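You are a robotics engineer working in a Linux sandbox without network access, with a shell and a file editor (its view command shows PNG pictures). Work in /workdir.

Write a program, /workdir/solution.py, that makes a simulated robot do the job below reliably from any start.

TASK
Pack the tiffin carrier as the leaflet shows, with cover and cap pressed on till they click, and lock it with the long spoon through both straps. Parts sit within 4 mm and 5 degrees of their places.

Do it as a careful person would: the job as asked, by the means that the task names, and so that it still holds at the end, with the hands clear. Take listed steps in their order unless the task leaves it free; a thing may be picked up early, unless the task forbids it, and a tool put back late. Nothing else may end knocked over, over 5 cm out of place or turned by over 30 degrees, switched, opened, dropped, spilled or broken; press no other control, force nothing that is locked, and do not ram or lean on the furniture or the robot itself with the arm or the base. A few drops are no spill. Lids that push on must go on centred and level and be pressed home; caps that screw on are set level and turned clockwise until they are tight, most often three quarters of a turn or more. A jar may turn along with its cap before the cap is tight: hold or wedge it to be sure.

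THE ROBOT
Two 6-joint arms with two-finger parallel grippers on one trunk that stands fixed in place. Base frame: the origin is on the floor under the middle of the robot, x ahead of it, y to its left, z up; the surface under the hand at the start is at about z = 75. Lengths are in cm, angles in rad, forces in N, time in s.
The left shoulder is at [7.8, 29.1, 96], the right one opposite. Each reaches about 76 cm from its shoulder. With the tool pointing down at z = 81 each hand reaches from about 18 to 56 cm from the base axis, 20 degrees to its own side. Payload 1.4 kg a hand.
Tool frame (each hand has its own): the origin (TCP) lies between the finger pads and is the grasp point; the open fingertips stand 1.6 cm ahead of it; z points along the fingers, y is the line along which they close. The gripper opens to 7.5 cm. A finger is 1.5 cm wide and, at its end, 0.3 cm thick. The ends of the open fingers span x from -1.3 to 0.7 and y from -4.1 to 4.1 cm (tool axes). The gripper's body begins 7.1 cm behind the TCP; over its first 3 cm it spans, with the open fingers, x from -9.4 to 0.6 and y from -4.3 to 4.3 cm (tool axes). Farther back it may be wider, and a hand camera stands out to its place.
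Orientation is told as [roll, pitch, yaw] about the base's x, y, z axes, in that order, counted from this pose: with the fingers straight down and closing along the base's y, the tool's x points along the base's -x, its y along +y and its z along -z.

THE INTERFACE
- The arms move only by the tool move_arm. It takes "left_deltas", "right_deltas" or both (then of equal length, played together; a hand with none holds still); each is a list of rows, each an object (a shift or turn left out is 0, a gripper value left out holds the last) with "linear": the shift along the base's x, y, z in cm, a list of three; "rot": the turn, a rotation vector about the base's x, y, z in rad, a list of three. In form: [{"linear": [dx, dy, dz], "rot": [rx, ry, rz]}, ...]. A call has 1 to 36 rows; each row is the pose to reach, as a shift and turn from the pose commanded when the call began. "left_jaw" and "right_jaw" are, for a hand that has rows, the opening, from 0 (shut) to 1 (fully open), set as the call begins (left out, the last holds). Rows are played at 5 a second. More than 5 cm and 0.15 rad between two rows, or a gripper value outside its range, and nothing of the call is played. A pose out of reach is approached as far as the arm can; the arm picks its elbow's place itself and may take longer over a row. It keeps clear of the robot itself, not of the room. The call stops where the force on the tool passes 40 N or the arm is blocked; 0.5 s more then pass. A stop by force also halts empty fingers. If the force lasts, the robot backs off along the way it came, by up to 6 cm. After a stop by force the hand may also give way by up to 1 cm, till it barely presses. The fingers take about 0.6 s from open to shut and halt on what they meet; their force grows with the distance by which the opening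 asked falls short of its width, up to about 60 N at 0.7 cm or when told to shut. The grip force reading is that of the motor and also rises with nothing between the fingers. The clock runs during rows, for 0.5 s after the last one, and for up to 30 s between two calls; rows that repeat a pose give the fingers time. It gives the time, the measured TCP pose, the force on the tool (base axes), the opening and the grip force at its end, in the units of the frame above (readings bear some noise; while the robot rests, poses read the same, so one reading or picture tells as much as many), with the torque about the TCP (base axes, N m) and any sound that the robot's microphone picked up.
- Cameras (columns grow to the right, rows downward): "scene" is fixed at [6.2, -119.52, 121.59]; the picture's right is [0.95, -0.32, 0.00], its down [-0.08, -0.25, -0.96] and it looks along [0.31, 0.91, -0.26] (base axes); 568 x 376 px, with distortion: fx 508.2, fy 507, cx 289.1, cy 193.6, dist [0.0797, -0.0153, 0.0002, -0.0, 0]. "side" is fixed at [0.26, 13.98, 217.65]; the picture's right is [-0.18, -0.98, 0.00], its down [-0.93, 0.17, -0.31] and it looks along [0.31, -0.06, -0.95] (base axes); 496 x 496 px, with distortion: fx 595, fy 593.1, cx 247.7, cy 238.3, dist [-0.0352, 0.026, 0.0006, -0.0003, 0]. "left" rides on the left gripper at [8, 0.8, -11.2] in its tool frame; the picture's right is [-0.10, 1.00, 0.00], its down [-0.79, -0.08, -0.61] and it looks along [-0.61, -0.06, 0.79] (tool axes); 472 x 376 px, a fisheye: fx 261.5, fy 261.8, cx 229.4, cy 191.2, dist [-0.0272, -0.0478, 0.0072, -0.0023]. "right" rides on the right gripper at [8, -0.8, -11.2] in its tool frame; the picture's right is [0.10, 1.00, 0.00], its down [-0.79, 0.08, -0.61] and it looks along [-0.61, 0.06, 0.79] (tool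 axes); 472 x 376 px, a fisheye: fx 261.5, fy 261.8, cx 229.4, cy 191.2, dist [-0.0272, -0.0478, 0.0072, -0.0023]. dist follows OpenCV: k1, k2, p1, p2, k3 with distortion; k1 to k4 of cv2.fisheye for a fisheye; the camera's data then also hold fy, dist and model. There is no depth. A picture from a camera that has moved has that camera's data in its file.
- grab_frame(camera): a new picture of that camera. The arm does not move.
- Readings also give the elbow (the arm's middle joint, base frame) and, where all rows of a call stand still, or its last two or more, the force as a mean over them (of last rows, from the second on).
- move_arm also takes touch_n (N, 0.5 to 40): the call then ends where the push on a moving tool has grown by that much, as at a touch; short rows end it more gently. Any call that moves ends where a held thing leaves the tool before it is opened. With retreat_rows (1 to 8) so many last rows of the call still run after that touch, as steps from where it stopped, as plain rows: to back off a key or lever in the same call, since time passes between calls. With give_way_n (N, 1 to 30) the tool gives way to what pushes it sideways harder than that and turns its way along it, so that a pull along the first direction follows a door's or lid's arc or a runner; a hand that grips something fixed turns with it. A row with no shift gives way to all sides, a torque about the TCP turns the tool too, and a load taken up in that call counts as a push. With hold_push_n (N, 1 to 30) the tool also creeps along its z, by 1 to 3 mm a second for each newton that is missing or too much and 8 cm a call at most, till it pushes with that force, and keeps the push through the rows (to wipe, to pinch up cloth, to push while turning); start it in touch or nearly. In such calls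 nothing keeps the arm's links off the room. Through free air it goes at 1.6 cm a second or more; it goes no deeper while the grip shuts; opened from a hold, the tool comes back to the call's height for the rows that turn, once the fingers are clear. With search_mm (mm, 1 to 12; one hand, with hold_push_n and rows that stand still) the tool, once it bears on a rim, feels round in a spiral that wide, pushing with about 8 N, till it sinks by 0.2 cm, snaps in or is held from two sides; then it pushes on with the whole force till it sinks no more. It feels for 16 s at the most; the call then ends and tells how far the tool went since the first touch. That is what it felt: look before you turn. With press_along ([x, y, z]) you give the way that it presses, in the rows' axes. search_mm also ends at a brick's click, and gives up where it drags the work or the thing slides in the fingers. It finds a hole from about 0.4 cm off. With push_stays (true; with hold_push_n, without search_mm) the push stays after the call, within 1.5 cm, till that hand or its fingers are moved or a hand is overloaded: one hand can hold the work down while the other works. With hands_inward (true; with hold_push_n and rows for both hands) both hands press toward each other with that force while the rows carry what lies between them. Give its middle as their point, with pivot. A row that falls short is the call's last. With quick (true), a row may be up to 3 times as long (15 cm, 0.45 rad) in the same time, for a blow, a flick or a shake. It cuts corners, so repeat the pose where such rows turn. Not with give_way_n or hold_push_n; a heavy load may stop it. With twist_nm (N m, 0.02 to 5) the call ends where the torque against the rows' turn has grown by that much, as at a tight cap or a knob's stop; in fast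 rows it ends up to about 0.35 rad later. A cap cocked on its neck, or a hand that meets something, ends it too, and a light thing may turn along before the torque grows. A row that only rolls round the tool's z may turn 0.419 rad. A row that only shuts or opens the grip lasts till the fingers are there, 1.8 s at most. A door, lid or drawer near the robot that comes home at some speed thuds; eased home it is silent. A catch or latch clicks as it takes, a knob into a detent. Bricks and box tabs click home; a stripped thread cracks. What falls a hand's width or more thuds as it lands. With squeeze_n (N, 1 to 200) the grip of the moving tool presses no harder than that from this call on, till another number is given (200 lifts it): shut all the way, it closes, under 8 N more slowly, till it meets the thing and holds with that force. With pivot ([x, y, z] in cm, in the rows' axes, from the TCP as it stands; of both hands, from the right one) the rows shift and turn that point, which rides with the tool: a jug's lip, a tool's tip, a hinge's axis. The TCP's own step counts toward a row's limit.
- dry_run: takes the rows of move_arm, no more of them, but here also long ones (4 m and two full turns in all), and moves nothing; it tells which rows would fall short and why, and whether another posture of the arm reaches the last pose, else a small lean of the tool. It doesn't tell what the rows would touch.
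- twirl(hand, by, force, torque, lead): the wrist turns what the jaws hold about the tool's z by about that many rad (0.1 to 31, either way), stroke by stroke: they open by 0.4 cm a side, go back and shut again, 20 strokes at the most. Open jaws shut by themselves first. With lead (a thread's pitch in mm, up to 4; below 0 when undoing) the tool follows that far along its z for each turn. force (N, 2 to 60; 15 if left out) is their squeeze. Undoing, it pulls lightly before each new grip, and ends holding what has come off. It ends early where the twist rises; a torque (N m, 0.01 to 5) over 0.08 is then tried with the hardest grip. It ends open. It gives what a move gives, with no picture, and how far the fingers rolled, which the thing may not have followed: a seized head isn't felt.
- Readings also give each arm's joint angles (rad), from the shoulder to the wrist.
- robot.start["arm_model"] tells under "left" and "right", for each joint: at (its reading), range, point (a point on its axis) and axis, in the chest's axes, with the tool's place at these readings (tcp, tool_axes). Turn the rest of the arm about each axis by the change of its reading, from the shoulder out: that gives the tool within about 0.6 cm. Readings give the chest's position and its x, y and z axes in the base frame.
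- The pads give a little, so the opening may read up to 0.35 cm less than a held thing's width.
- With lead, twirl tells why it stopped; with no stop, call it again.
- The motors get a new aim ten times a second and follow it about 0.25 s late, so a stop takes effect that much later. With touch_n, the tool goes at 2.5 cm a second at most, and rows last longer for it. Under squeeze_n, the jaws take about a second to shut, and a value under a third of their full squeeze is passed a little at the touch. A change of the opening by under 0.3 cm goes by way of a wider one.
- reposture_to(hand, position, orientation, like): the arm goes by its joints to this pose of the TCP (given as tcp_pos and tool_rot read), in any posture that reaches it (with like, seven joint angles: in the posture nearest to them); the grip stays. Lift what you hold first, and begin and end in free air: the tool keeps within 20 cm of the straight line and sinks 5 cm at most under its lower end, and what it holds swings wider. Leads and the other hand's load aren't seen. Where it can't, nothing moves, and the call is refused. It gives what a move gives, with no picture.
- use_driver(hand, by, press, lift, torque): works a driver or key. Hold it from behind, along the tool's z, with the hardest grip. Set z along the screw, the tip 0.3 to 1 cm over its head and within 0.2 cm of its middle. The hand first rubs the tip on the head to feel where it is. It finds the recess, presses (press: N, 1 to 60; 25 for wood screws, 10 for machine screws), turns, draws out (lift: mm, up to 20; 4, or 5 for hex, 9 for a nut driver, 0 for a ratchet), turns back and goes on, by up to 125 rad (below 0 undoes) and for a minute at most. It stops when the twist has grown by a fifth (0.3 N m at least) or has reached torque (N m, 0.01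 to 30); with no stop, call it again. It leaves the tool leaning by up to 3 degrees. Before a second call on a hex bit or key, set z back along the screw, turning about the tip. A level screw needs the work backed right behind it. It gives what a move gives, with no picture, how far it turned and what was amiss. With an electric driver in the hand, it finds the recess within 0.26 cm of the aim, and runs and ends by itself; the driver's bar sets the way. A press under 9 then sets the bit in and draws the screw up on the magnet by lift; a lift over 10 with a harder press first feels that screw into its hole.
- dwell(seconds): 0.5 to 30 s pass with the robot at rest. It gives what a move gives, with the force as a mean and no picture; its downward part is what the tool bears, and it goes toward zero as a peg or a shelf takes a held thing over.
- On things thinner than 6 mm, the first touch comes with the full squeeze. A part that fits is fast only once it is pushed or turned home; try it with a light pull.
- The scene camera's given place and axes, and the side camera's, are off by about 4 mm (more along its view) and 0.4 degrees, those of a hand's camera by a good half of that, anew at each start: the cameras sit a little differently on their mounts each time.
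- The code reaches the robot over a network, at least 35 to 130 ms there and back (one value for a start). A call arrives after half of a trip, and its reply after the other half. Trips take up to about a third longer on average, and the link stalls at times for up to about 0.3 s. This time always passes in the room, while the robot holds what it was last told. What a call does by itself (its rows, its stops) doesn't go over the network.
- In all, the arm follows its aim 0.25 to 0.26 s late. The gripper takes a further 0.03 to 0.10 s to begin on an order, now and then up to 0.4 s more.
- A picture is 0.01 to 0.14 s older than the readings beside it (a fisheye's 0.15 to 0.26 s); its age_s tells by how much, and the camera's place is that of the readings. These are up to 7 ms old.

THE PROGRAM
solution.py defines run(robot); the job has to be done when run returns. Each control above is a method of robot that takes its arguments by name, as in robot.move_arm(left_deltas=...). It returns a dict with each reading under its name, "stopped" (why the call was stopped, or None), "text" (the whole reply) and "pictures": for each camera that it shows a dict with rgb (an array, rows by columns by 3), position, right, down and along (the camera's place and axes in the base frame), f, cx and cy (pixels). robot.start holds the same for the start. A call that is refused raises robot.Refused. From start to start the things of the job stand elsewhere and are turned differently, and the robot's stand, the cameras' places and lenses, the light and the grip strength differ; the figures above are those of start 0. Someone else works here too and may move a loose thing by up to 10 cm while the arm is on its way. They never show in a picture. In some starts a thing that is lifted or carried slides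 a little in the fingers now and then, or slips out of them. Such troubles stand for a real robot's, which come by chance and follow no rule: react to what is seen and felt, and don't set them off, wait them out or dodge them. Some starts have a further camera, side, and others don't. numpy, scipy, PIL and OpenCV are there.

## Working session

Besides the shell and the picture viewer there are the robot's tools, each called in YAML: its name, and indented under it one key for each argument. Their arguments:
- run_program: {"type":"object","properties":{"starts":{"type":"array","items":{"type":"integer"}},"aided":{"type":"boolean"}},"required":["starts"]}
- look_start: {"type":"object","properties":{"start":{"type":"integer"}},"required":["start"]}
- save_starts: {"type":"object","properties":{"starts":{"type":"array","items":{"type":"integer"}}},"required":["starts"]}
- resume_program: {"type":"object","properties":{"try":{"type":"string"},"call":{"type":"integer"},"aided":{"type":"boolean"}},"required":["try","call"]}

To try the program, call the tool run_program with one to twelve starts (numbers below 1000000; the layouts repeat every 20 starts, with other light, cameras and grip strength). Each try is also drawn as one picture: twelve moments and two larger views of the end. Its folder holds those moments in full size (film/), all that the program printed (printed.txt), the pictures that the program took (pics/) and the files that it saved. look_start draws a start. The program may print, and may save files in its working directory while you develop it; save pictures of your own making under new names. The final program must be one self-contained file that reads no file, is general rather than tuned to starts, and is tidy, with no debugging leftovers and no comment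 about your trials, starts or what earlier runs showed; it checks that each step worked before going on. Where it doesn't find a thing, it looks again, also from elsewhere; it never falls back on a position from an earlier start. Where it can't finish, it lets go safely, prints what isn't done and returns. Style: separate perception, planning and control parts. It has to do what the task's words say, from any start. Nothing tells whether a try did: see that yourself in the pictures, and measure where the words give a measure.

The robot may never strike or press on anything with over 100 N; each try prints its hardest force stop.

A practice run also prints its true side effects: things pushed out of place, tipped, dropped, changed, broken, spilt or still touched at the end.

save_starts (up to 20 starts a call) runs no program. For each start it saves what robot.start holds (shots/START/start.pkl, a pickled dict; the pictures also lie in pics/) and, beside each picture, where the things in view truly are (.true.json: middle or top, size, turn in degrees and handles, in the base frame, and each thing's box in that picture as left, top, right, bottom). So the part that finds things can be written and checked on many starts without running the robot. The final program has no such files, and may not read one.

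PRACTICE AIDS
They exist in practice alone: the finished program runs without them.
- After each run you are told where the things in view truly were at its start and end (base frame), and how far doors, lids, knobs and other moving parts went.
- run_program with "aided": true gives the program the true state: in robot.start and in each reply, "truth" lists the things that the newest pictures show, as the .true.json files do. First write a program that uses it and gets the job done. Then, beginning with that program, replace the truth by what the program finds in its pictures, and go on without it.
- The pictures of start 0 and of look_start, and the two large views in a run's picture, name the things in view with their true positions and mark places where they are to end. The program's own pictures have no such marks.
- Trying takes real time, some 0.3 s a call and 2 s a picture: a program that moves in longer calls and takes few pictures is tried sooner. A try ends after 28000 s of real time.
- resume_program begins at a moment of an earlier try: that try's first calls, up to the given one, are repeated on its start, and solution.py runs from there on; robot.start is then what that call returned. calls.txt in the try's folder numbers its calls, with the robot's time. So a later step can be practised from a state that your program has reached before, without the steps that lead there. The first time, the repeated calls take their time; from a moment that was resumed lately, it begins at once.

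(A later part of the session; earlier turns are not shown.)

```bash
cd /workdir; cat src/h_grips.py src/i_plan.py
```

```text
# ======================================================================================
# Planning 1: where the parts belong, how they can be gripped, and what room they take.
# ======================================================================================

WIDTHS = {'frame': 0.3, 'cover': 2 * KNOB_RADIUS, 'cap': 2 * CAP_RADIUS, 'pot': 2 * POT_RADIUS, 'lid': 0.78,
          'spoon': 2 * BOWL_RADII[1], **{tin: 0.3 for tin in TINS}}
MASSES = {'frame': 0.35, 'dal': 0.21, 'cover': 0.02, 'rice': 0.19, 'bread': 0.1, 'pot': 0.03, 'cap': 0.01, 'lid': 0.08, 'spoon': 0.03}
GRIP_SPARE, RELEASE_SPARE = 2.0, 1.0
SPOON_RESTS = corners((-6, 4.3), np.linspace(-1.6, 1.6, 5), (-0.2, -0.8))


def grip_at(point, heading, lean, tip, roll=0.0):
    """The tool's pose with its pads on a point and its fingertips at a height."""
    R = tool_axes(heading, lean, roll)
    height = tip + 1.6 * np.cos(lean) + 0.7 * abs(np.sin(lean)) + 2 * abs(np.sin(roll))
    return pose(point + R[:, 2] * (height - point[2]) / R[2, 2], R)


@functools.lru_cache(None)
def grips_of(name):
    """Tool poses in the thing's axes, and a cost for how much less sure each grip is."""
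    leans, sides, grips = (0.0, 0.15, 0.3, 0.45, 0.6, 0.75), (np.pi / 2, -np.pi / 2), []
    if name in TINS:
        for side, off, way, lean in itertools.product(sides, (-0.35, -0.17, 0, 0.17, 0.35), sides, leans):
            wall = turn(Z * (side + off)) @ (4.62, 0, 3.3)
            grips.append((grip_at(wall, side + off + way, lean, 2.5), abs(off) + 3 * (lean - 0.3) ** 2))
    elif name in ROUND:
        height, tips = {'cover': (1.0, (0.58,)), 'cap': (0.6, (0.22, 0.4)), 'pot': (1.9, (1.2, 1.6))}[name]
        for heading, lean, tip in itertools.product(np.arange(24) * np.pi / 12, (-0.15,) + leans, tips):
            grips.append((grip_at(Z * height, heading, lean, tip), 4 * (lean - 0.2) ** 2 + 3 * (tip - tips[0])))
    elif name == 'lid':
        grips = [(grip_at(Z * LID_BAR, way, lean, 2.2), 3 * (lean - 0.2) ** 2) for way in sides for lean in leans]
    elif name == 'frame':
        for x, way, lean in itertools.product((1, -1), sides, leans + (0.9,)):
            grips.append((grip_at(np.array([x * np.mean(STRAP_FACES), 0, 12.8]), way, lean, 11.6), 3 * (lean - 0.3) ** 2))
    else:
        for way, off, lean, (roll, tip) in itertools.product((np.pi, 0), (0, 0.3, -0.3, 0.55, -0.55), leans[1:],
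                                                             ((0, -1.15), (0.15, -1.15), (-0.15, -1.15), (0, -0.6), (0, -0.33))):
            cost = 3 * abs(off) + 12 * abs(roll) + (3 * (lean - 0.45) ** 2 if tip < -1 else 2 + 6 * (tip + 0.6) + 3 * lean)
            grips.append((grip_at(BOWL, way + off, lean, tip, roll), cost))
    return np.array([grip for grip, _ in grips]), np.array([cost for _, cost in grips])


def odd_grips(name, place):
    """The same for a cap or pot in any attitude: across its width, or across the top of a cap that stands on edge."""
    axis, middle, grips = place[:3, 2], apply(place, Z * HEIGHTS[name] / 2), []
    top = middle + RADII[name] * unit(Z - axis * axis[2])
    for heading, lean in itertools.product(np.arctan2(axis[1], axis[0]) + np.arange(24) * np.pi / 12, np.arange(-0.6, 0.8, 0.15)):
        ahead, across = turn(Z * heading).T[:2]
        askew = abs(across @ axis)
        if askew < 0.3:
            for depth, off in itertools.product((0.1, 0.35, 0.7), (0, 0.3, -0.3, 0.6, -0.6)):
                grips.append((grip_at(middle + off * ahead, heading, lean, middle[2] - depth - RADII[name] * askew),
                              20 * askew ** 2 + 6 * off ** 2 + 6 * (0.7 - depth) * (1.1 - abs(axis[2]))))
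        elif askew > 0.85 and name == 'cap' and abs(lean) < 0.4:
            for depth, off in itertools.product((0.25, 0.5, 0.8, 1.2), (0, 0.3, -0.3)):
                grips.append((grip_at(top + off * across, heading, lean, top[2] - depth), 10 * (1 - askew) + 3 * (1.2 - depth) + 3 * lean ** 2))
    return inverse(place) @ np.array([grip for grip, _ in grips]), np.array([cost for _, cost in grips])


def width_of(name, grip):
    """How wide a thing is between the fingers."""
    return CAP_HEIGHT if name == 'cap' and abs(grip[2, 1]) > 0.7 else WIDTHS[name]


def unsteadiness(name, tilts):
    """A cost for letting go of a cap or pot that is tilted; it is 6 where it would no longer fall upright."""
    return 6 * np.square(tilts / np.arctan2(RADII[name], HEIGHTS[name] / 2))


@functools.lru_cache(None)
def cloud_of(name):
    """Points on those parts of a thing that a hand could run into."""
    if name == 'frame':
        heights = np.linspace(0.6, STRAP_TOP, 19)
        return np.vstack([corners((5.65, -5.65), (-0.8, 0.8), heights), ring(PLATE_RADIUS, PLATE, 16)])
    if name == 'spoon':
        return np.vstack([spaced((SPOON_TIP, 0, 0.1), (5, 0, 0.1), 0.8), ring(1, 0, 10) * BOWL_RADII + BOWL])
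    if name == 'lid':
        return np.vstack([ring(LID_RADIUS, 0.5, 24), corners((6.2, -6.2), (-1.2, 1.2), (0.7,)),
                          corners((0,), np.linspace(-2.3, 2.3, 6), (2.4, LID_BAR + 0.3))])
    if name in TINS:
        rolls = corners((-2, -1, 0, 1, 2), (-3.1, -2.4, 2.4, 3.1), (1.7,) if name == 'bread' else ())
        return np.vstack([ring(TIN_RADIUS, TIN_HEIGHT, 32), ring(TIN_RADIUS, 1.5, 16), corners((6.2, -6.2), (-1.2, 1.2), TIN_EARS[1:]), rolls])
    if name == 'cover':
        return np.vstack([ring(COVER_RADIUS, COVER_HEIGHT, 24), ring(KNOB_RADIUS, KNOB_TOP, 6)])
    return np.vstack([ring(RADII[name], HEIGHTS[name], 16), ring(RADII[name], 0, 16)])


@functools.lru_cache(None)
def bulk_of(name):
    """A convex solid around a thing."""
    points = cloud_of(name)
    outline = points[ConvexHull(points[:, :2]).vertices][::2 if name != 'spoon' else 1]
    ends = points[np.abs(points[:, 0]) > 5.5]
    zs = (-0.5, 0.3) if name == 'spoon' else (0, points[:, 2].max())
    return Block(np.vstack([np.vstack([outline, ends]) * (1, 1, 0) + Z * z for z in zs]))


def spine_of(name):
    """Points within a thing's radius of which all of it lies, seen from above."""
    return spaced((-8, 0, 0), (7.5, 0, 0), 1.5) if name == 'spoon' else np.zeros((1, 3))


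def seat_poses(name):
    """The equally good poses of a part in the axes of what it sits on."""
    yaws = np.arange(24) * np.pi / 12 if name in ROUND else (0, np.pi)
    return np.array([upright((0, 0, 0), yaw) @ pose(SEATS[name][1]) for yaw in yaws])


def seat_error(name, local):
    """How far a part, posed in the axes of what it sits on, is shifted and turned from its seat."""
    miss = min((twist_between(seat, local) for seat in seat_poses(name)), key=lambda twist: np.linalg.norm(twist[3:]))
    return float(np.linalg.norm(miss[:3])), tilt_of(local) if name in ROUND else float(np.linalg.norm(miss[3:]))


def gates_of(name):
    """The narrow places on a part's way in: how far before the seat each comes, and the points of the part that meet it."""
    if name == 'spoon':
        return [(x - SPOON_TIP - SEATS[name][1][0], SPOON_TIP * X[None]) for x in (STRAP_FACES[1], -STRAP_FACES[0])]
    if name in EARED:
        ear = (LID_EARS if name == 'lid' else TIN_EARS)[0]
        return [(STRAP_TOP - ear - seat_height(name), corners((5.6, -5.6), (0,), (ear,)))]
    return [({'cover': TIN_HEIGHT, 'pot': RING_TOP, 'cap': POT_HEIGHT}[name] - SEATS[name][1][2], ring(RADII[name], 0, 8))]


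def run_up(name):
    """The straight way by which a part comes to its seat, from the seat back to its start, in the part's axes."""
    if name == 'spoon':
        return X * (gates_of(name)[0][0] + 2.5)
    return Z * ((seat_height('lid') + 1.5 if name in ROLLING else STRAP_TOP + 1.2) - seat_height(name))


# ======================================================================================
# Planning 2: choosing hands, grips, free spots and routes.
# ======================================================================================

def gaps(solids, places, points, reach=4.0):
    """For each place of a set of convex solids, about how far the nearest of some points is, up to a reach."""
    corner = np.vstack([solid.points for solid in solids])
    middle, half = (corner.max(0) + corner.min(0)) / 2, np.ptp(corner, axis=0) / 2 + reach
    least = np.full(len(places), reach)
    for first in range(0, len(places), 200):
        some = places[first:first + 200]
        centres = some[:, :3, :3] @ middle + some[:, :3, 3]
        near = points[(np.abs(points - centres.mean(0)) < np.abs(centres - centres.mean(0)).max(0) + np.linalg.norm(half)).all(1)]
        local = (some[:, :3, :3].transpose(0, 2, 1) @ (near.T - centres[:, :, None])).astype(np.float32)
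        place, point = np.nonzero((np.abs(local) < half[:, None]).all(1))
        within = (local[place, :, point] + middle).T
        for solid in solids:
            np.minimum.at(least, first + place, (solid.planes[:, :3] @ within + solid.planes[:, 3:]).max(0))
    return least


def vertices(solids, places):
    points = np.vstack([solid.points[solid.hull.vertices] for solid in solids])
    return points @ places[:, :3, :3].transpose(0, 2, 1) + places[:, None, :3, 3]


def tightness(gap, least, comfortable):
    """No cost where there is comfortable room, 3 at the least room, endless below that."""
    return np.where(gap > least, 3 * np.square(np.clip((comfortable - gap) / (comfortable - least), 0, 1)), np.inf)


def spines(name, poses):
    return spine_of(name) @ poses[:, :3, :3].transpose(0, 2, 1) + poses[:, None, :3, 3]


def free_room(name, poses, points):
    """How far the nearest of some points would be from a thing in each pose."""
    return KDTree(points[:, :2]).query(spines(name, poses)[..., :2])[0].min(1) - RADII[name]


class Lattice:
    """The ways between two tool poses. A node gives the share of the swing round the arm's foot, the distance from it, and the height."""
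    MOVES = [move for move in itertools.product((0, 1), (-1, 0, 1), (-1, 0, 1)) if any(move)]

    def __init__(self, start, target, foot):
        self.foot = foot
        (self.bearing, r0, z0, self.yaw, self.tilt), (bearing, r1, z1, yaw, tilt) = self._polar(start), self._polar(target)
        self.swing, self.spin, self.retilt = bearing - self.bearing, yaw - self.yaw, turn_of(self.tilt.T @ tilt)
        self.scales = np.array([np.linalg.norm([45 * self.swing, 14 * self.spin, *(20 * self.retilt), 0.1]), 1, 1])
        axes = np.linspace(0, 1, int(self.scales[0] / 3) + 2), self._levels(r0, r1, np.arange(18, 63, 3.0)), self._levels(z0, z1, np.arange(78, 104, 2.0))
        self.nodes = np.stack(np.meshgrid(*axes, indexing='ij'), -1).reshape(-1, 3)
        self.first, self.last = self.nearest(np.arange(len(self.nodes)), np.array([(0, r0, z0), (1, r1, z1)]))
        index = np.pad(np.arange(len(self.nodes)).reshape([len(axis) for axis in axes]), 1, constant_values=-1)
        links = np.hstack([(index.ravel(), np.roll(index, np.negative(move), (0, 1, 2)).ravel()) for move in self.MOVES])
        self.links = links[:, (links >= 0).all(0)]

    def _polar(self, tool):
        """Bearing, distance and height from the foot, the heading beyond that bearing, and the tilt that is left."""
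        x, y = tool[:2, 3] - self.foot[:2]
        bearing, heading = np.arctan2(y, x), np.arctan2(-tool[0, 1], tool[1, 1])
        return bearing, np.hypot(x, y), tool[2, 3], wrap(heading - bearing), turn(-Z * heading) @ tool[:3, :3]

    @staticmethod
    def _levels(a, b, regular):
        return np.unique(np.append(regular[np.minimum(np.abs(regular - a), np.abs(regular - b)) > 0.8], (a, b)))

    def tools(self, nodes):
        share, distance, height = nodes.T
        bearing = self.bearing + share * self.swing
        places = np.stack([self.foot[0] + distance * np.cos(bearing), self.foot[1] + distance * np.sin(bearing), height], -1)
        tilts = self.tilt @ Rotation.from_rotvec(share[:, None] * self.retilt).as_matrix()
        return poses_of(places, about(2, bearing + self.yaw + share * self.spin) @ tilts)

    def nearest(self, among, points):
        return np.array(among)[np.linalg.norm((self.nodes[among] - points[:, None]) * self.scales, axis=-1).argmin(1)]

    def cheapest(self, tolls):
        """The numbers of the nodes on the cheapest way, or None."""
        a, b = self.links[:, np.isfinite(tolls[self.links]).all(0)]
        places = np.column_stack([self.tools(self.nodes)[:, :3, 3], 0.5 * self.scales[0] * self.nodes[:, 0]])
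        costs = (np.linalg.norm(places[a] - places[b], axis=1) + 1e-6) * (tolls[a] + tolls[b])
        before = dijkstra(csr_matrix((costs, (a, b)), (len(tolls),) * 2), indices=self.first, return_predecessors=True)[1]
        path = [self.last]
        while before[path[0]] >= 0:
            path.insert(0, before[path[0]])
        return path if path[0] == self.first else None

    def rounded(self, path, passes):
        """Steps of about a centimetre along a way, with its corners rounded."""
        keys = self.nodes[path]
        lengths = np.append(0, np.cumsum(np.linalg.norm(np.diff(keys, axis=0) * self.scales, axis=1) + 1e-6))
        steps = np.stack([np.interp(np.linspace(0, lengths[-1], int(lengths[-1]) + 3), lengths, column) for column in keys.T], -1)
        for _ in range(passes):
            steps[1:-1] = (steps[:-2] + steps[1:-1] + steps[2:]) / 3
        return steps


class Transfer:
    """A thing, the hand and grip to take it with, and the pose to bring it to, if that is known yet; final if that is its seat."""

    def __init__(self, name, hand, grip, goal, cost, final=False, spare=GRIP_SPARE):
        self.name, self.hand, self.grip, self.goal, self.cost, self.final, self.spare = name, hand, grip, goal, cost, final, spare


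class Planner:
    HOVER, BERTH = 6.0, 3.0
    WRIST = Block(corners((-13.2, -1.5), (-3.7, 3.7), (-24, -14)))

    def __init__(self, world):
        self.world = world
        self.fixtures, self.barred, self.failed = np.zeros((0, 3)), [], []

    def distrust(self, name, grips):
        """A cost, by hand and grip, for being like a grip that has failed."""
        costs = np.zeros((len(HANDS), len(grips)))
        for transfer in self.failed:
            alike = np.linalg.norm((grips - transfer.grip)[:, :3, :3], axis=(1, 2)) < 0.4
            costs[HANDS.index(transfer.hand)] += 0.6 * alike * (transfer.name == name)
        return costs

    def joints(self, hand, tools):
        """The true joint angles for tool poses in the room."""
        return self.world.kinematics[hand].solve(inverse(self.world.stand(hand)) @ tools)

    def room(self, hand, tools):
        """How much spare the arm has, in rad at its joints; its own body and the poses that it could not pass count alike."""
        arm = self.world.kinematics[hand]
        room = np.minimum(arm.room(self.joints(hand, tools) - self.world.joint_error(hand)), 0.07 * arm.body_gap(tools))
        for barred in (tool for holder, tool in self.barred if holder == hand):
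            room = np.minimum(room, 0.07 * (np.linalg.norm((tools - barred) * (6, 6, 6, 1), axis=(-2, -1)) - 1.5))
< truncated lines 266-370 >
...put a thing down on a free spot from which it is easy to go on; onward is that cost by hand and grip."""
        goals = self.spots(name, 3.0, np.arange(0, 2 * np.pi, np.pi / 2 if name in ROUND else np.pi / 6))
        others = self.obstacles(but=[name])
        if shunned is not None:
            others = np.vstack([others, ring(PLATE_RADIUS + 2, 0, 16) + shunned, shunned])
        crowded = tightness(free_room(name, goals, others), 1.5, 5.0)
        goals, crowded = goals[np.isfinite(crowded)], crowded[np.isfinite(crowded)]
        tools = goals[:, None] @ grips_of(name)[0]
        again = np.array([self.strain(hand, tools) for hand in HANDS]) + grips_of(name)[1] + (0 if onward is None else onward[:, None])
        way = np.linalg.norm(goals[:, :3, 3] - self.world.pose(name)[:3, 3], axis=1)
        return self.to_any(name, goals, again.min((0, 2)) + crowded + 0.02 * way)

    def lies_oddly(self, name):
        """Whether a cap or pot has tumbled, or lies in the carrier beside its seat."""
        world, parent = self.world, self.world.parent[name]
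        return name in ROLLING and parent not in HANDS and (tilt_of(world.pose(name)) > 0.2 or (parent and seat_error(name, world.local[name])[0] > 0.8))

    def to_hand(self, name):
        """The best way to take up a part that lies oddly, with a grip that lets it be turned upright; or None."""
        place, points, options = self.world.pose(name), self.obstacles(but=[name]), []
        grips, costs = odd_grips(name, place)
        ups = np.array([tool_axes(0, lean, roll)[2] for lean in np.arange(-0.6, 0.8, 0.15) for roll in (-0.75, 0, 0.75)])
        tools, widths = place @ grips, np.array([width_of(name, grip) for grip in grips])
        costs = costs + self.distrust(name, grips) + unsteadiness(name, np.arccos(np.clip((grips[:, 2, :3] @ ups.T).max(1), -1, 1))) / 2
        costs += [np.maximum(self.strain(hand, tools), self.strain(hand, pose(Z * self.lift(name)) @ tools)) for hand in HANDS]
        for width, spare in itertools.product(set(widths), (GRIP_SPARE, 1.4, 0.9)):
            chosen = np.flatnonzero((widths == width) & np.isfinite(costs).any(0))
            for opening in (width, width + spare / 2):
                chosen = chosen[gaps(hand_solids(opening), tools[chosen], points) > 0.05] if len(chosen) else chosen
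            if len(chosen):
                around = np.vstack([points, apply(place, cloud_of(name))])
                total = costs[:, chosen] + np.max([self.crowding(pose(Z * rise) @ tools[chosen], width + spare, around) for rise in (0, 0.7, 2, 4)], 0)
                hand, best = np.unravel_index(np.argmin(total), total.shape)
                options.append(Transfer(name, HANDS[hand], grips[chosen[best]], None, float(total[hand, best]) - spare / 2, spare=spare))
        return min((option for option in options if np.isfinite(option.cost)), key=lambda option: option.cost, default=None)

    def to_topple(self, name):
        """The best way to put a held cap or pot down aslant, so that it falls upright or else at least onto its side; or None."""
        local, others = self.world.local[name], self.obstacles(but=[name])
        slants = np.array([pose(0 * Z, tool_axes(0, lean, roll) @ local[:3, :3])
                           for lean in np.arange(-0.9, 1.0, 0.1) for roll in np.arange(-0.9, 1.0, 0.15)])
        slants[:, :2, 3], slants[:, 2, 3] = -slants[:, :2, 2] * HEIGHTS[name] / 2, -(slants[:, 2, :3] @ cloud_of(name).T).min(1)
        spots = self.spots(name, 4.0, np.arange(12) * np.pi / 6)
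        crowded = tightness(free_room(name, spots, others), 2.5, 7.0)
        costs = unsteadiness(name, np.arccos(np.clip(slants[:, 2, 2], -1, 1)))
        best = np.argsort(costs + self.crowding(spots[np.argmin(crowded)] @ slants @ inverse(local), WIDTHS[name] + RELEASE_SPARE, others[:0]))[:8]
        way = np.linalg.norm(spots[:, :3, 3] - self.world.pose(name)[:3, 3], axis=1)
        again = np.min([self.strain(hand, np.array([grip_at(place, 0, 0.2, TABLE) for place in spots[:, :3, 3]])) for hand in HANDS], 0)
        return self.to_any(name, (spots[:, None] @ slants[best]).reshape(-1, 4, 4), ((crowded + again + 0.02 * way)[:, None] + costs[best]).ravel())

    def toward_seat(self, name):
        """The next transfer for a part: to its seat, or else to a spot from which that is easier."""
        for other in set(self.world.held()) - {name}:
            return self.to_spot(other)
        if self.lies_oddly(name):
            return self.to_hand(name)
        direct = self.to_seat(name)
        if direct and (self.world.parent[name] is not None or direct.cost < (12 if name == 'spoon' else 4)):
            return direct
        relay = self.to_spot(name, self.seating(name, self.obstacles(but=[name]))[1].min(1))
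        if relay and (direct is None or relay.cost + 2 < direct.cost):
            return relay
        return direct or (self.to_topple(name) if name in ROLLING and name in self.world.held() else self.clear_around(name))

    def clear_around(self, name):
        """Takes the nearest loose part away from a thing that can't be gripped."""
        place = self.world.pose(name)[:3, 3]
        near = sorted((np.linalg.norm(self.world.pose(other)[:3, 3] - place), other) for other in self.loose() if other not in (name, 'spoon'))
        return next(filter(None, (self.to_spot(other, shunned=place) for distance, other in near if distance < 16)), None)

    def loose(self):
        return [name for name in ORDER if self.world.parent[name] is None]

    def spots(self, name, step, yaws):
        """Poses in which a thing would stand level, on the table or on a board; the spoon's are a little above that."""
        world, radius = self.world, RADII[name] + 0.8
        boards = np.vstack(world.board_corners())
        low, high = boards.min(0) + (2.5, 4, 0), boards.max(0) - (0, 4, 0)
        poses = np.array([upright(place, yaw) for place in corners(*map(np.arange, low[:2], high[:2], (step, step)), (TABLE,)) for yaw in yaws])
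        points = spines(name, poses)
        inside = world.over_boards(points)
        level = (inside > radius).all(1) | (inside < -radius).all(1)
        within = (points[..., :2] >= low[:2] - 0.01).all(-1) & (points[..., 1] < high[1]) & (world.beyond_boards(points) < -radius - 1)
        poses[:, 2, 3] += BOARD * (inside[:, 0] > 0) + 2.0 * (name == 'spoon')
        return poses[level & within.all(1)]

    def station_costs(self, stations):
        """For poses of the frame: how hard it is to bring every part there."""
        total, middle = np.zeros(len(stations)), upright((36, 0, TABLE), np.pi / 2)
        for name in self.loose():
            grips, grip_costs = grips_of(name)
            seats = pose(Z * (seat_height(name) - SEATS[name][1][2])) @ seat_poses(name)[::3 if name in ROUND else 1]
            tools = (middle @ seats)[:, None] @ grips
            fitting = self.crowding(tools.reshape(-1, 4, 4), WIDTHS[name] + RELEASE_SPARE, apply(middle, cloud_of('frame'))).reshape(tools.shape[:2])
            picking = np.minimum(self.picking(name, self.obstacles(but=[name, 'frame'])), grip_costs + (25 if name == 'spoon' else 5))
            easiest = np.full(len(stations), 40.0)
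            for hand, costs in zip(HANDS, picking[:, None] + fitting):
                best = np.argsort(costs.ravel())[:150]
                seat, grip = np.unravel_index(best, costs.shape)
                ends = [stations[:, None] @ (seats[seat] @ pose(share * run_up(name)) @ grips[grip]) for share in (0, 1)]
                easiest = np.minimum(easiest, (costs.ravel()[best] + np.maximum(*(self.strain(hand, end) for end in ends))).min(1))
            total += easiest
        return total

    def toward_station(self):
        """The next transfer that gets the frame to a good place to work at; None once it stands at one."""
        for other in set(self.world.held()) - {'frame'}:
            return self.to_spot(other)
        world, stations = self.world, self.spots('frame', 2.0, np.arange(8) * np.pi / 8)
        rooms = {name: free_room('frame', stations, apply(world.pose(name), cloud_of(name))) for name in self.loose()}
        crowded = sum(np.minimum(tightness(room, 2.0, 4.5), np.inf if name == 'spoon' else 3.0) for name, room in rooms.items())
        stations, crowded = stations[crowded < 7], crowded[crowded < 7]
        *costs, staying = self.station_costs(np.concatenate([stations, world.pose('frame')[None]]))
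        way = np.linalg.norm(stations[:, :3, 3] - world.pose('frame')[:3, 3], axis=1)
        costs = costs + crowded + 1.5 * (stations[:, 2, 3] > TABLE) + 0.05 * way
        move = self.to_any('frame', np.concatenate([stations, stations @ upright((0, 0, 0), np.pi)]), np.tile(costs, 2))
        if self.stands_level('frame') and (move is None or staying < move.cost + 2):
            return None
        for name in self.loose():
            if move and world.parent['frame'] is None and free_room('frame', move.goal[None], apply(world.pose(name), cloud_of(name)))[0] < 2.0:
                return self.to_spot(name, shunned=move.goal[:3, 3])
        return move

    def arm_points(self, hand):
        """Points on a hand, on what it holds and on its forearm."""
        world = self.world
        tool, joints, _ = world.kinematics[hand].chain(world.true_joints(hand))
        links = [spaced(a, b, 3) + side for a, b in zip(joints[2:4], joints[3:5]) for side in 4 * np.vstack([np.eye(3), -np.eye(3)])]
        held = [apply(world.pose(name), cloud_of(name)) for name in world.children(hand)]
        own = np.vstack([spaced(a, b, 4, 0) for solid in hand_solids(world.postures[hand].opening) for a, b, _, _ in solid.edges()])
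        return np.vstack([apply(world.pose(hand), own), *links, *held])

    def clearance(self, hand, tools, opening, points, other_arm):
        """The least room, at each pose, around a hand and what it holds; the other arm needs a wider berth than the things."""
        solids = hand_solids(opening)
        unrolled = tools @ pose(-4.4 * X) @ poses_of(0, about(2, -self.joints(hand, tools)[:, 5])) @ pose(4.4 * X)
        room = [gaps(shape, places, near, 4.0 + berth) - berth for shape, places in ((solids, tools), ([self.WRIST], unrolled))
                for near, berth in ((points, 0), (other_arm, self.BERTH))] + [self.floor_gap(vertices(solids, tools))]
        for name in self.world.children(hand):
            places = tools @ self.world.local[name]
            room += [gaps([bulk_of(name)], places, points), self.floor_gap(vertices([bulk_of(name)], places))]
        return np.min(room, 0)

    def hazard(self, hand, tools, opening):
        """A cost for passing low near things that may have been moved, and for carrying where a fall would do harm."""
        world = self.world
        body = vertices(hand_solids(opening), tools)
        lowest, cost = body[..., 2].min(1), 0.5 * self.trespass(body)
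        for name in world.children(hand):
            load = vertices([bulk_of(name)], tools @ world.local[name])
            lowest = np.minimum(lowest, load[..., 2].min(1))
            cost += np.clip(0.4 * (self.floor_gap(load) - 3), 0, 2) + np.clip(world.before_boards(load.mean(1)), 0, 6)
        near = [np.clip(apply(world.pose(name), cloud_of(name))[:, 2].max() + 2 - lowest, 0, 1)
                * (np.linalg.norm(tools[:, :2, 3] - world.pose(name)[:2, 3], axis=1) < 17) for name in self.loose()]
        return cost + 2.5 * np.max(near, 0, initial=0)

    def route(self, hand, target, opening):
        """Tool poses from here to a target, round the arm's foot, by the way of least toll; or None."""
        lattice = Lattice(self.world.pose(hand), target, self.world.kinematics[hand].base)
        around, ends = (self.obstacles(), self.arm_points(other_hand(hand))), np.array([self.world.pose(hand), target])
        end_gaps, least_room = self.clearance(hand, ends, opening, *around), min(0.03, self.room(hand, ends).min() - 0.01)

        def tolls(tools, slack):
            """The cost of each centimetre at some poses. Right above its ends a way may be as narrow as it is there."""
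            room, toll = self.room(hand, tools), np.full(len(tools), np.inf)
            tools, reached = tools[room > least_room], room > least_room
            gap = self.clearance(hand, tools, opening, *around)
            aside = np.linalg.norm(tools[:, None, :2, 3] - ends[:, :2, 3], axis=-1) + 0.3 * np.abs(tools[:, None, 2, 3] - ends[:, 2, 3])
            narrow = np.where(gap > np.minimum((end_gaps + 0.4 * aside).min(1), 1.0) - slack, 3 * np.square(np.maximum(3 - gap, 0)), np.inf)
            toll[reached] = 1 + narrow + 20 * np.maximum(0.2 - room[reached], 0) + self.hazard(hand, tools, opening)
            return toll
        toll = tolls(lattice.tools(lattice.nodes), 0.1)
        for _ in range(8):
            path = lattice.cheapest(toll)
            if path is None:
                break
            for rounding in (8, 2):
                steps = lattice.rounded(path, rounding)
                blocked = np.isinf(tolls(lattice.tools(steps), 0.4))
                if not blocked.any():
                    return lattice.tools(steps)
            toll[lattice.nearest(path[1:-1] or path, steps[blocked])] = np.inf
        return None

    def viewpoints(self, hand, point, distance, count, taken=(), across=0 * X, shunned=np.zeros((0, 3))):
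        """Tool poses from which the camera sees a point clear of the fingers: from different sides, apart from where some views
        were taken, and if possible across a direction."""
        world, foot = self.world, self.world.kinematics[hand].base
        outward = np.arctan2(*(point - foot)[1::-1])
        tools, costs = [], []
        for yaw, lean, farther in itertools.product(np.linspace(-1.5, 1.5, 11), (0.1, 0.3, 0.5, 0.7), (0, 5, 10, 16)):
            R = tool_axes(outward + yaw, lean)
            tools.append(pose(point - R @ (world.mounts[hand][:3, 3] + (distance + farther) * unit(np.array([-0.27, 0, 1]))), R))
            level = np.linalg.norm(across) * 3 * (0.7 - lean)
            costs.append(0.2 * abs(yaw) + 0.2 * farther + lean + level + 4 * (turn(Z * (outward + yaw))[:, 0] @ across) ** 2)
        tools, chosen = np.array(tools), []
        around = self.obstacles(), np.vstack([self.arm_points(other_hand(hand)), shunned])
        costs = costs + self.strain(hand, tools) + tightness(self.clearance(hand, tools, world.postures[hand].opening, *around), 1.5, 4)
        costs += 0.2 * np.maximum(24 - np.linalg.norm(tools[:, :2, 3] - foot[:2], axis=1), 0)
        for view in taken:
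            costs += 0.3 * np.maximum(12 - np.linalg.norm((tools @ world.mounts[hand] - view.picture.given)[:, :3, 3], axis=1), 0)
        while len(chosen) < count and np.isfinite(costs.min()):
            chosen.append(tools[np.argmin(costs)])
            costs[np.abs(tools[:, :3, 1] @ chosen[-1][:3, 1]) > 0.8] = np.inf
        return chosen


def other_hand(hand):
    return HANDS[hand == HANDS[0]]
```

```bash
cd /workdir; cat src/k_arm.py src/l_rig.py
```

```text
# ======================================================================================
# Control 1: an arm that follows joint paths in spite of its friction.
# ======================================================================================

class Friction:
    """A moving joint stops short of its command by a load's share plus a drag against its way."""
    SCATTER = np.array([2.0, 2.8, 3.2, 3.0, 3.0, 2.5]) * 1e-3

    def __init__(self):
        self.terms = np.array([[0, 0, 0, 0, 0, 0], [5, 13, 11, 8.5, 7, 7.5]]).T * 1e-3
        self.spread = np.tile(np.diag([3e-3, 2.5e-3]) ** 2, (6, 1, 1))

    def lag(self, side):
        return self.terms[:, 0] + side * self.terms[:, 1]

    def doubt(self, load, drag=0.0):
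        self.spread[:, 0, 0] += np.square(load)
        self.spread[:, 1, 1] += np.square(drag)

    def learn(self, lag, side, moved):
        for j in np.flatnonzero(moved):
            row = np.array([1.0, side[j]])
            variance = row @ self.spread[j] @ row + self.SCATTER[j] ** 2
            gain = self.spread[j] @ row / variance
            self.terms[j] += gain * np.clip(lag[j] - row @ self.terms[j], -3 * np.sqrt(variance), 3 * np.sqrt(variance))
            self.spread[j] -= np.outer(gain, row @ self.spread[j])


class Arm:
    MOST_ROWS, FULL_OPENING, STILL = 36, 7.5, 0.002
    STIFFNESS = np.array([80, 80, 80, 10, 10, 10.0])

    def __init__(self, robot, hand):
        self.robot, self.hand = robot, hand
        self.kinematics = Kinematics(robot.start, hand)
        self.friction = Friction()
        self.side, self.bend, self.astray, self.clicked = np.zeros(6), np.zeros(6), False, False
        self.load, self.load_centre = 0.0, np.zeros(3)
        self.read(robot.start)
        self.command = self.joints.copy()

    def read(self, reply):
        def value(name):
            return reply[self.hand + '_' + name]
        self.reading = value('tcp_pos'), value('tool_rot'), value('joint angles')
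        axes = Rotation.from_euler('xyz', value('tool_rot')).as_matrix() @ TOOL_DOWN
        self.joints = self.kinematics.solve(pose(value('tcp_pos'), axes))
        self.opening, self.force = float(value('opening')), np.array(value('force'), float)

    def posture(self):
        return Posture(self.joints, self.side, self.opening, self.load)

    def rows(self, commands):
        """Rows for joint commands; their turns run on beyond half a turn without a jump."""
        start, turned, rows = self.kinematics.tool(self.command), np.zeros(3), []
        for tool in self.kinematics.tool(np.array(commands)):
            short = turn_of(tool[:3, :3] @ start[:3, :3].T)
            turned = min(short, short - 2 * np.pi * unit(short), key=lambda way: np.linalg.norm(way - turned))
            rows.append({'linear': (tool[:3, 3] - start[:3, 3]).tolist(), 'rot': turned.tolist()})
        return rows

    def divided(self, commands):
        """The commands, with more put in where a step would be too long for one row."""
        for before, after in zip([self.command] + commands[:-1], commands):
            step = twist_between(*self.kinematics.tool(np.array([before, after])))
            yield from np.linspace(before, after, int(max(np.linalg.norm(step[:3]) / 4.6, np.linalg.norm(step[3:]) / 0.14)) + 2)[1:]

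    def send(self, commands, opening=None, **options):
        """Plays joint commands, one a row; returns why it stopped early, or None."""
        commands = list(self.divided(commands))[:self.MOST_ROWS]
        options[self.hand + '_deltas'] = self.rows(commands)
        if opening is not None:
            options[self.hand + '_jaw'] = float(np.clip(opening / self.FULL_OPENING, 0, 1))
        try:
            reply = self.robot.move_arm(**options)
        except self.robot.Refused as refusal:
            self.astray = True
            return str(refusal)
        self.read(reply)
        self.command = np.array(commands[-1])
        self.clicked |= bool(re.search(r'heard:.*(snap|click)', reply['text']))
        stopped = reply.get('stopped') or ('out of reach' in reply['text'] and 'the %s hand fell short' % self.hand)
        if stopped:
            self.command, self.bend, self.astray = self.joints.copy(), np.zeros(6), True
            self.friction.doubt(0.008)
        return stopped or None

    def lead_for(self, joints, force, point):
        """How far the commands must lead the soft joints for an upward force (N) at a point of the tool."""
        tool, points, axes = self.kinematics.chain(joints)
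        return 0.01 * force * np.cross(axes, apply(tool, point) - points)[:, 2] / self.STIFFNESS

    def follow(self, path, play, free=True, **options):
        """Leads each joint by its lag, play and load, so that the links follow the path. In free air the lags are learnt."""
        before, farthest = self.joints, self.joints + play * self.side
        command, commands, run = self.command - self.bend, [], np.zeros(6)
        for links in path:
            step = links - farthest
            moving = (np.abs(step) > self.STILL) | ((step * self.side > 0) & (run > 0))
            run = np.where(moving, np.where(step * self.side > 0, run, 0) + np.abs(step), run)
            self.side = np.where(moving, np.sign(step), self.side)
            farthest = np.where(moving, links, farthest)
            command = np.where(moving, links - play * self.side + self.friction.lag(self.side), command)
            self.bend = self.lead_for(links, 9.81 * self.load, self.load_centre)
            commands.append(command + self.bend)
        stopped = self.send(commands + commands[-1:], **options)
        travel = min(1.0, float(np.linalg.norm(self.joints - before)))
        self.friction.doubt(2.5e-3 * np.sqrt(travel) + 2e-4, 1e-3 * np.sqrt(travel))
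        if free and not stopped:
            self.friction.learn(command - self.joints, self.side, run > 0.007)
        return stopped

    def grip(self, opening, rows=4, **options):
        return self.send([self.command] * rows, opening, **options)

    def press(self, force, point):
        """Stays in place and presses down with a force (N) at a point of the tool."""
        bend = self.lead_for(self.joints, -force, point)
        commands = list(np.linspace(self.command, self.command + bend - self.bend, 7)[1:])
        self.bend = bend
        return self.send(commands + commands[-1:])

    def bear(self, load, centre=(0, 0, 0)):
        """From now on the hand carries this mass (kg), with its centre at this point of the tool."""
        self.friction.doubt(0.3 * self.lead_for(self.joints, 9.81 * (load - self.load), centre))
        self.load, self.load_centre = load, np.array(centre, float)

    def recall(self):
        """After a stop the commanded pose is unknown; this sets it to where the arm is."""
        position, orientation, like = self.reading
        joints, self.astray = self.joints.copy(), False
        try:
            self.read(self.robot.reposture_to(hand=self.hand, position=position, orientation=orientation, like=like))
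        except self.robot.Refused:
            return
        self.command, self.bend = joints, np.zeros(6)
        self.friction.terms[:, 0] = 0
        self.friction.doubt(0.004)


# ======================================================================================
# Control 2: moving the hands to true poses in the room, and looking.
# ======================================================================================

class Trouble(Exception):
    """A step did not go as planned and has to be taken up afresh."""


class Rig:
    SUBSETS = [list(joints) for count in (1, 2, 3, 4, 6) for joints in itertools.combinations(range(6), count)]

    def __init__(self, robot):
        self.robot = robot
        self.arms = {hand: Arm(robot, hand) for hand in HANDS}
        mounts = {hand: inverse(arm.kinematics.tool(arm.joints)) @ Picture(hand, robot.start['pictures'][hand]).given
                  for hand, arm in self.arms.items()}
        self.world = World({hand: arm.kinematics for hand, arm in self.arms.items()}, mounts, self.postures())
        self.planner = Planner(self.world)

    def postures(self):
        return {hand: arm.posture() for hand, arm in self.arms.items()}

    def sync(self):
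        self.world.assume(self.postures())

    def look(self, hand):
        picture = Picture(hand, self.robot.grab_frame(camera=hand)['pictures'][hand])
        arm = self.arms[hand]
        arm.joints = arm.kinematics.solve(picture.given @ inverse(self.world.mounts[hand]))
        self.sync()
        return View(picture, self.postures())

    def _links(self, hand, tools):
        """The joint angles, with their play but without the other errors, that bring the tool to true poses."""
        world, arm = self.world, self.arms[hand]
        joints = self.planner.joints(hand, tools)
        first, last = (world.joint_error(hand, Posture(at, np.zeros(6), 0, arm.load)) for at in (arm.joints, joints[-1]))
        return joints - first - np.linspace(0, 1, len(joints))[:, None] * (last - first)

    def _follow(self, hand, links, **options):
        stopped = self.arms[hand].follow(links, self.world.errors[hand][World.PLAY], **options)
        self.sync()
        return stopped

    def play(self, hand, tools, speed, **options):
        """Moves through poses, the first of them the present one, at a speed in cm a row; returns why it stopped, or None."""
        links = self._links(hand, tools)
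        effort = np.maximum(np.linalg.norm(np.diff(tools[:, :3, 3], axis=0), axis=1), 40 * np.linalg.norm(np.diff(links, axis=0), axis=1))
        way = np.append(0, np.cumsum(effort + 1e-9))
        parts = int(way[-1] / speed / 27) + 1
        rows = int(way[-1] / speed / parts) + 4
        pace = np.minimum(np.minimum(np.arange(rows) + 1, np.arange(rows)[::-1] + 1), 4)
        for part in range(parts):
            at = (part + np.cumsum(pace) / pace.sum()) * way[-1] / parts
            stopped = self._follow(hand, np.stack([np.interp(at, way, column) for column in links.T], -1), **options)
            if stopped:
                return stopped
        return None

    def line(self, hand, target, speed=1.5, **options):
        start = self.world.pose(hand)
        return self.play(hand, np.array([blend(start, target, s) for s in np.linspace(0, 1, 12)]), speed, **options)

    def go(self, hand, target, speed=1.5, **options):
        stopped = self.line(hand, target, speed, **options)
        if stopped:
            raise Trouble(stopped)

    def sweep(self, hand, target):
        """Moves high above everything, where no route is needed."""
        start, end = (self.planner.joints(hand, tool) for tool in (self.world.pose(hand), target))
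        self.play(hand, self.world.stand(hand) @ self.world.kinematics[hand].tool(np.linspace(start, end, 12)), 3.2)

    def steady(self, hand):
        if self.arms[hand].astray:
            self.arms[hand].recall()
            self.sync()

    def rehearse(self, *moves):
        """Asks the robot whether its arms would get through some moves (hand, poses), one after the other; bars the pose where not."""
        commands, steps, count = {hand: [arm.command] for hand, arm in self.arms.items()}, [], Arm.MOST_ROWS // len(moves)
        for mover, tools in moves:
            tools = tools[np.linspace(0, len(tools) - 1, count).astype(int)]
            steps += [(mover, tool) for tool in tools]
            for hand in HANDS:
                commands[hand] += list(self._links(hand, tools)) if hand == mover else commands[hand][-1:] * count
        try:
            text = self.robot.dry_run(**{hand + '_deltas': self.arms[hand].rows(commands[hand][1:]) for hand, _ in moves})['text']
        except self.robot.Refused:
            return True
        rows = [int(row) for row in re.findall(r'fall short: row (\d+)', text)]
        if rows and 'other arm' not in text:
            self.planner.barred.append(steps[min(rows) - 1])
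        elif rows:
            self.planner.barred.append(steps[min(min(rows), count) - 1])
        return not rows

    def plan(self, hand, target, opening=0.0, *further):
        """A route to a pose, if there is one that the robot can follow and that leaves room for some further moves."""
        self.steady(hand)
        for _ in range(4):
            tools = self.planner.route(hand, target, max(self.arms[hand].opening, opening))
            if tools is None or self.rehearse((hand, tools), *further):
                return tools
            if any(self.planner.room(mover, poses).min() < 0 for mover, poses in ((hand, target), *further)):
                break
        return None

    def drive(self, hand, tools, opening=None):
        stopped = self.play(hand, tools, 2.2 if self.arms[hand].load else 3.2, opening=opening)
        if stopped:
            if 'held thing' not in stopped:
                self.planner.barred.append((hand, self.world.pose(hand)))
            raise Trouble(stopped)

    def travel(self, hand, target, opening=None, *further):
        tools = self.plan(hand, target, opening or 0.0, *further)
        if tools is None:
            self.planner.barred.append((hand, target))
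            raise Trouble('no clear way for the %s hand' % hand)
        self.drive(hand, tools, opening)

    def grip(self, hand, opening, **options):
        stopped = self.arms[hand].grip(opening, **options)
        self.sync()
        return stopped

    def press(self, hand, force, point):
        stopped = self.arms[hand].press(force, point)
        self.sync()
        return stopped

    def offset(self, hand, target, focus):
        """The twist, at a pose that rides with the tool, that is still missing to a target."""
        return twist_between(self.world.pose(hand) @ focus, target @ focus)

    def trim(self, hand, target, focus, tolerances, onward, tries=10):
        """Sticking joints can't creep: backs off those that matter and brings them up again, from the side that suits the way onward.
        Tells whether the hand had to move."""
        arm, world = self.arms[hand], self.world
        for attempt in range(tries + 1):
            miss = self.offset(hand, target, focus) / tolerances
            jacobian = arm.kinematics.jacobian(arm.joints)
            coming = np.linalg.solve(jacobian, np.append(world.pose(hand)[:3, :3].T @ onward, np.zeros(3)))
            slopes = adjoint(inverse(focus)) @ jacobian / np.array(tolerances)[:, None]
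            best, steps = miss @ miss, None
            if best < 1 + 0.3 * attempt or attempt == tries:
                break
            for subset in self.SUBSETS:
                part = slopes[:, subset]
                step = np.linalg.solve(part.T @ part + np.eye(len(subset)) / 0.05 ** 2, part.T @ miss)
                cost = np.square(miss - part @ step).sum() + 0.3 * np.square(part * Friction.SCATTER[subset]).sum()
                if cost < best:
                    best, steps = cost, np.zeros(6)
                    steps[subset] = step
            if steps is None:
                break
            sides = np.where(np.abs(coming) > 0.004, np.sign(coming), np.where(np.abs(steps) > 0.009, np.sign(steps), arm.side + (arm.side == 0)))
            goal = arm.joints + world.errors[hand][World.PLAY] * arm.side + steps
            back = np.where(steps == 0, 0, np.where(steps * sides > 0.009, steps, 0.011 * sides))
            stopped = self._follow(hand, [goal - share * back for share in (1, 1, 0.6, 0.3, 0)])
            if stopped:
                raise Trouble(stopped)
        return attempt > 0
```

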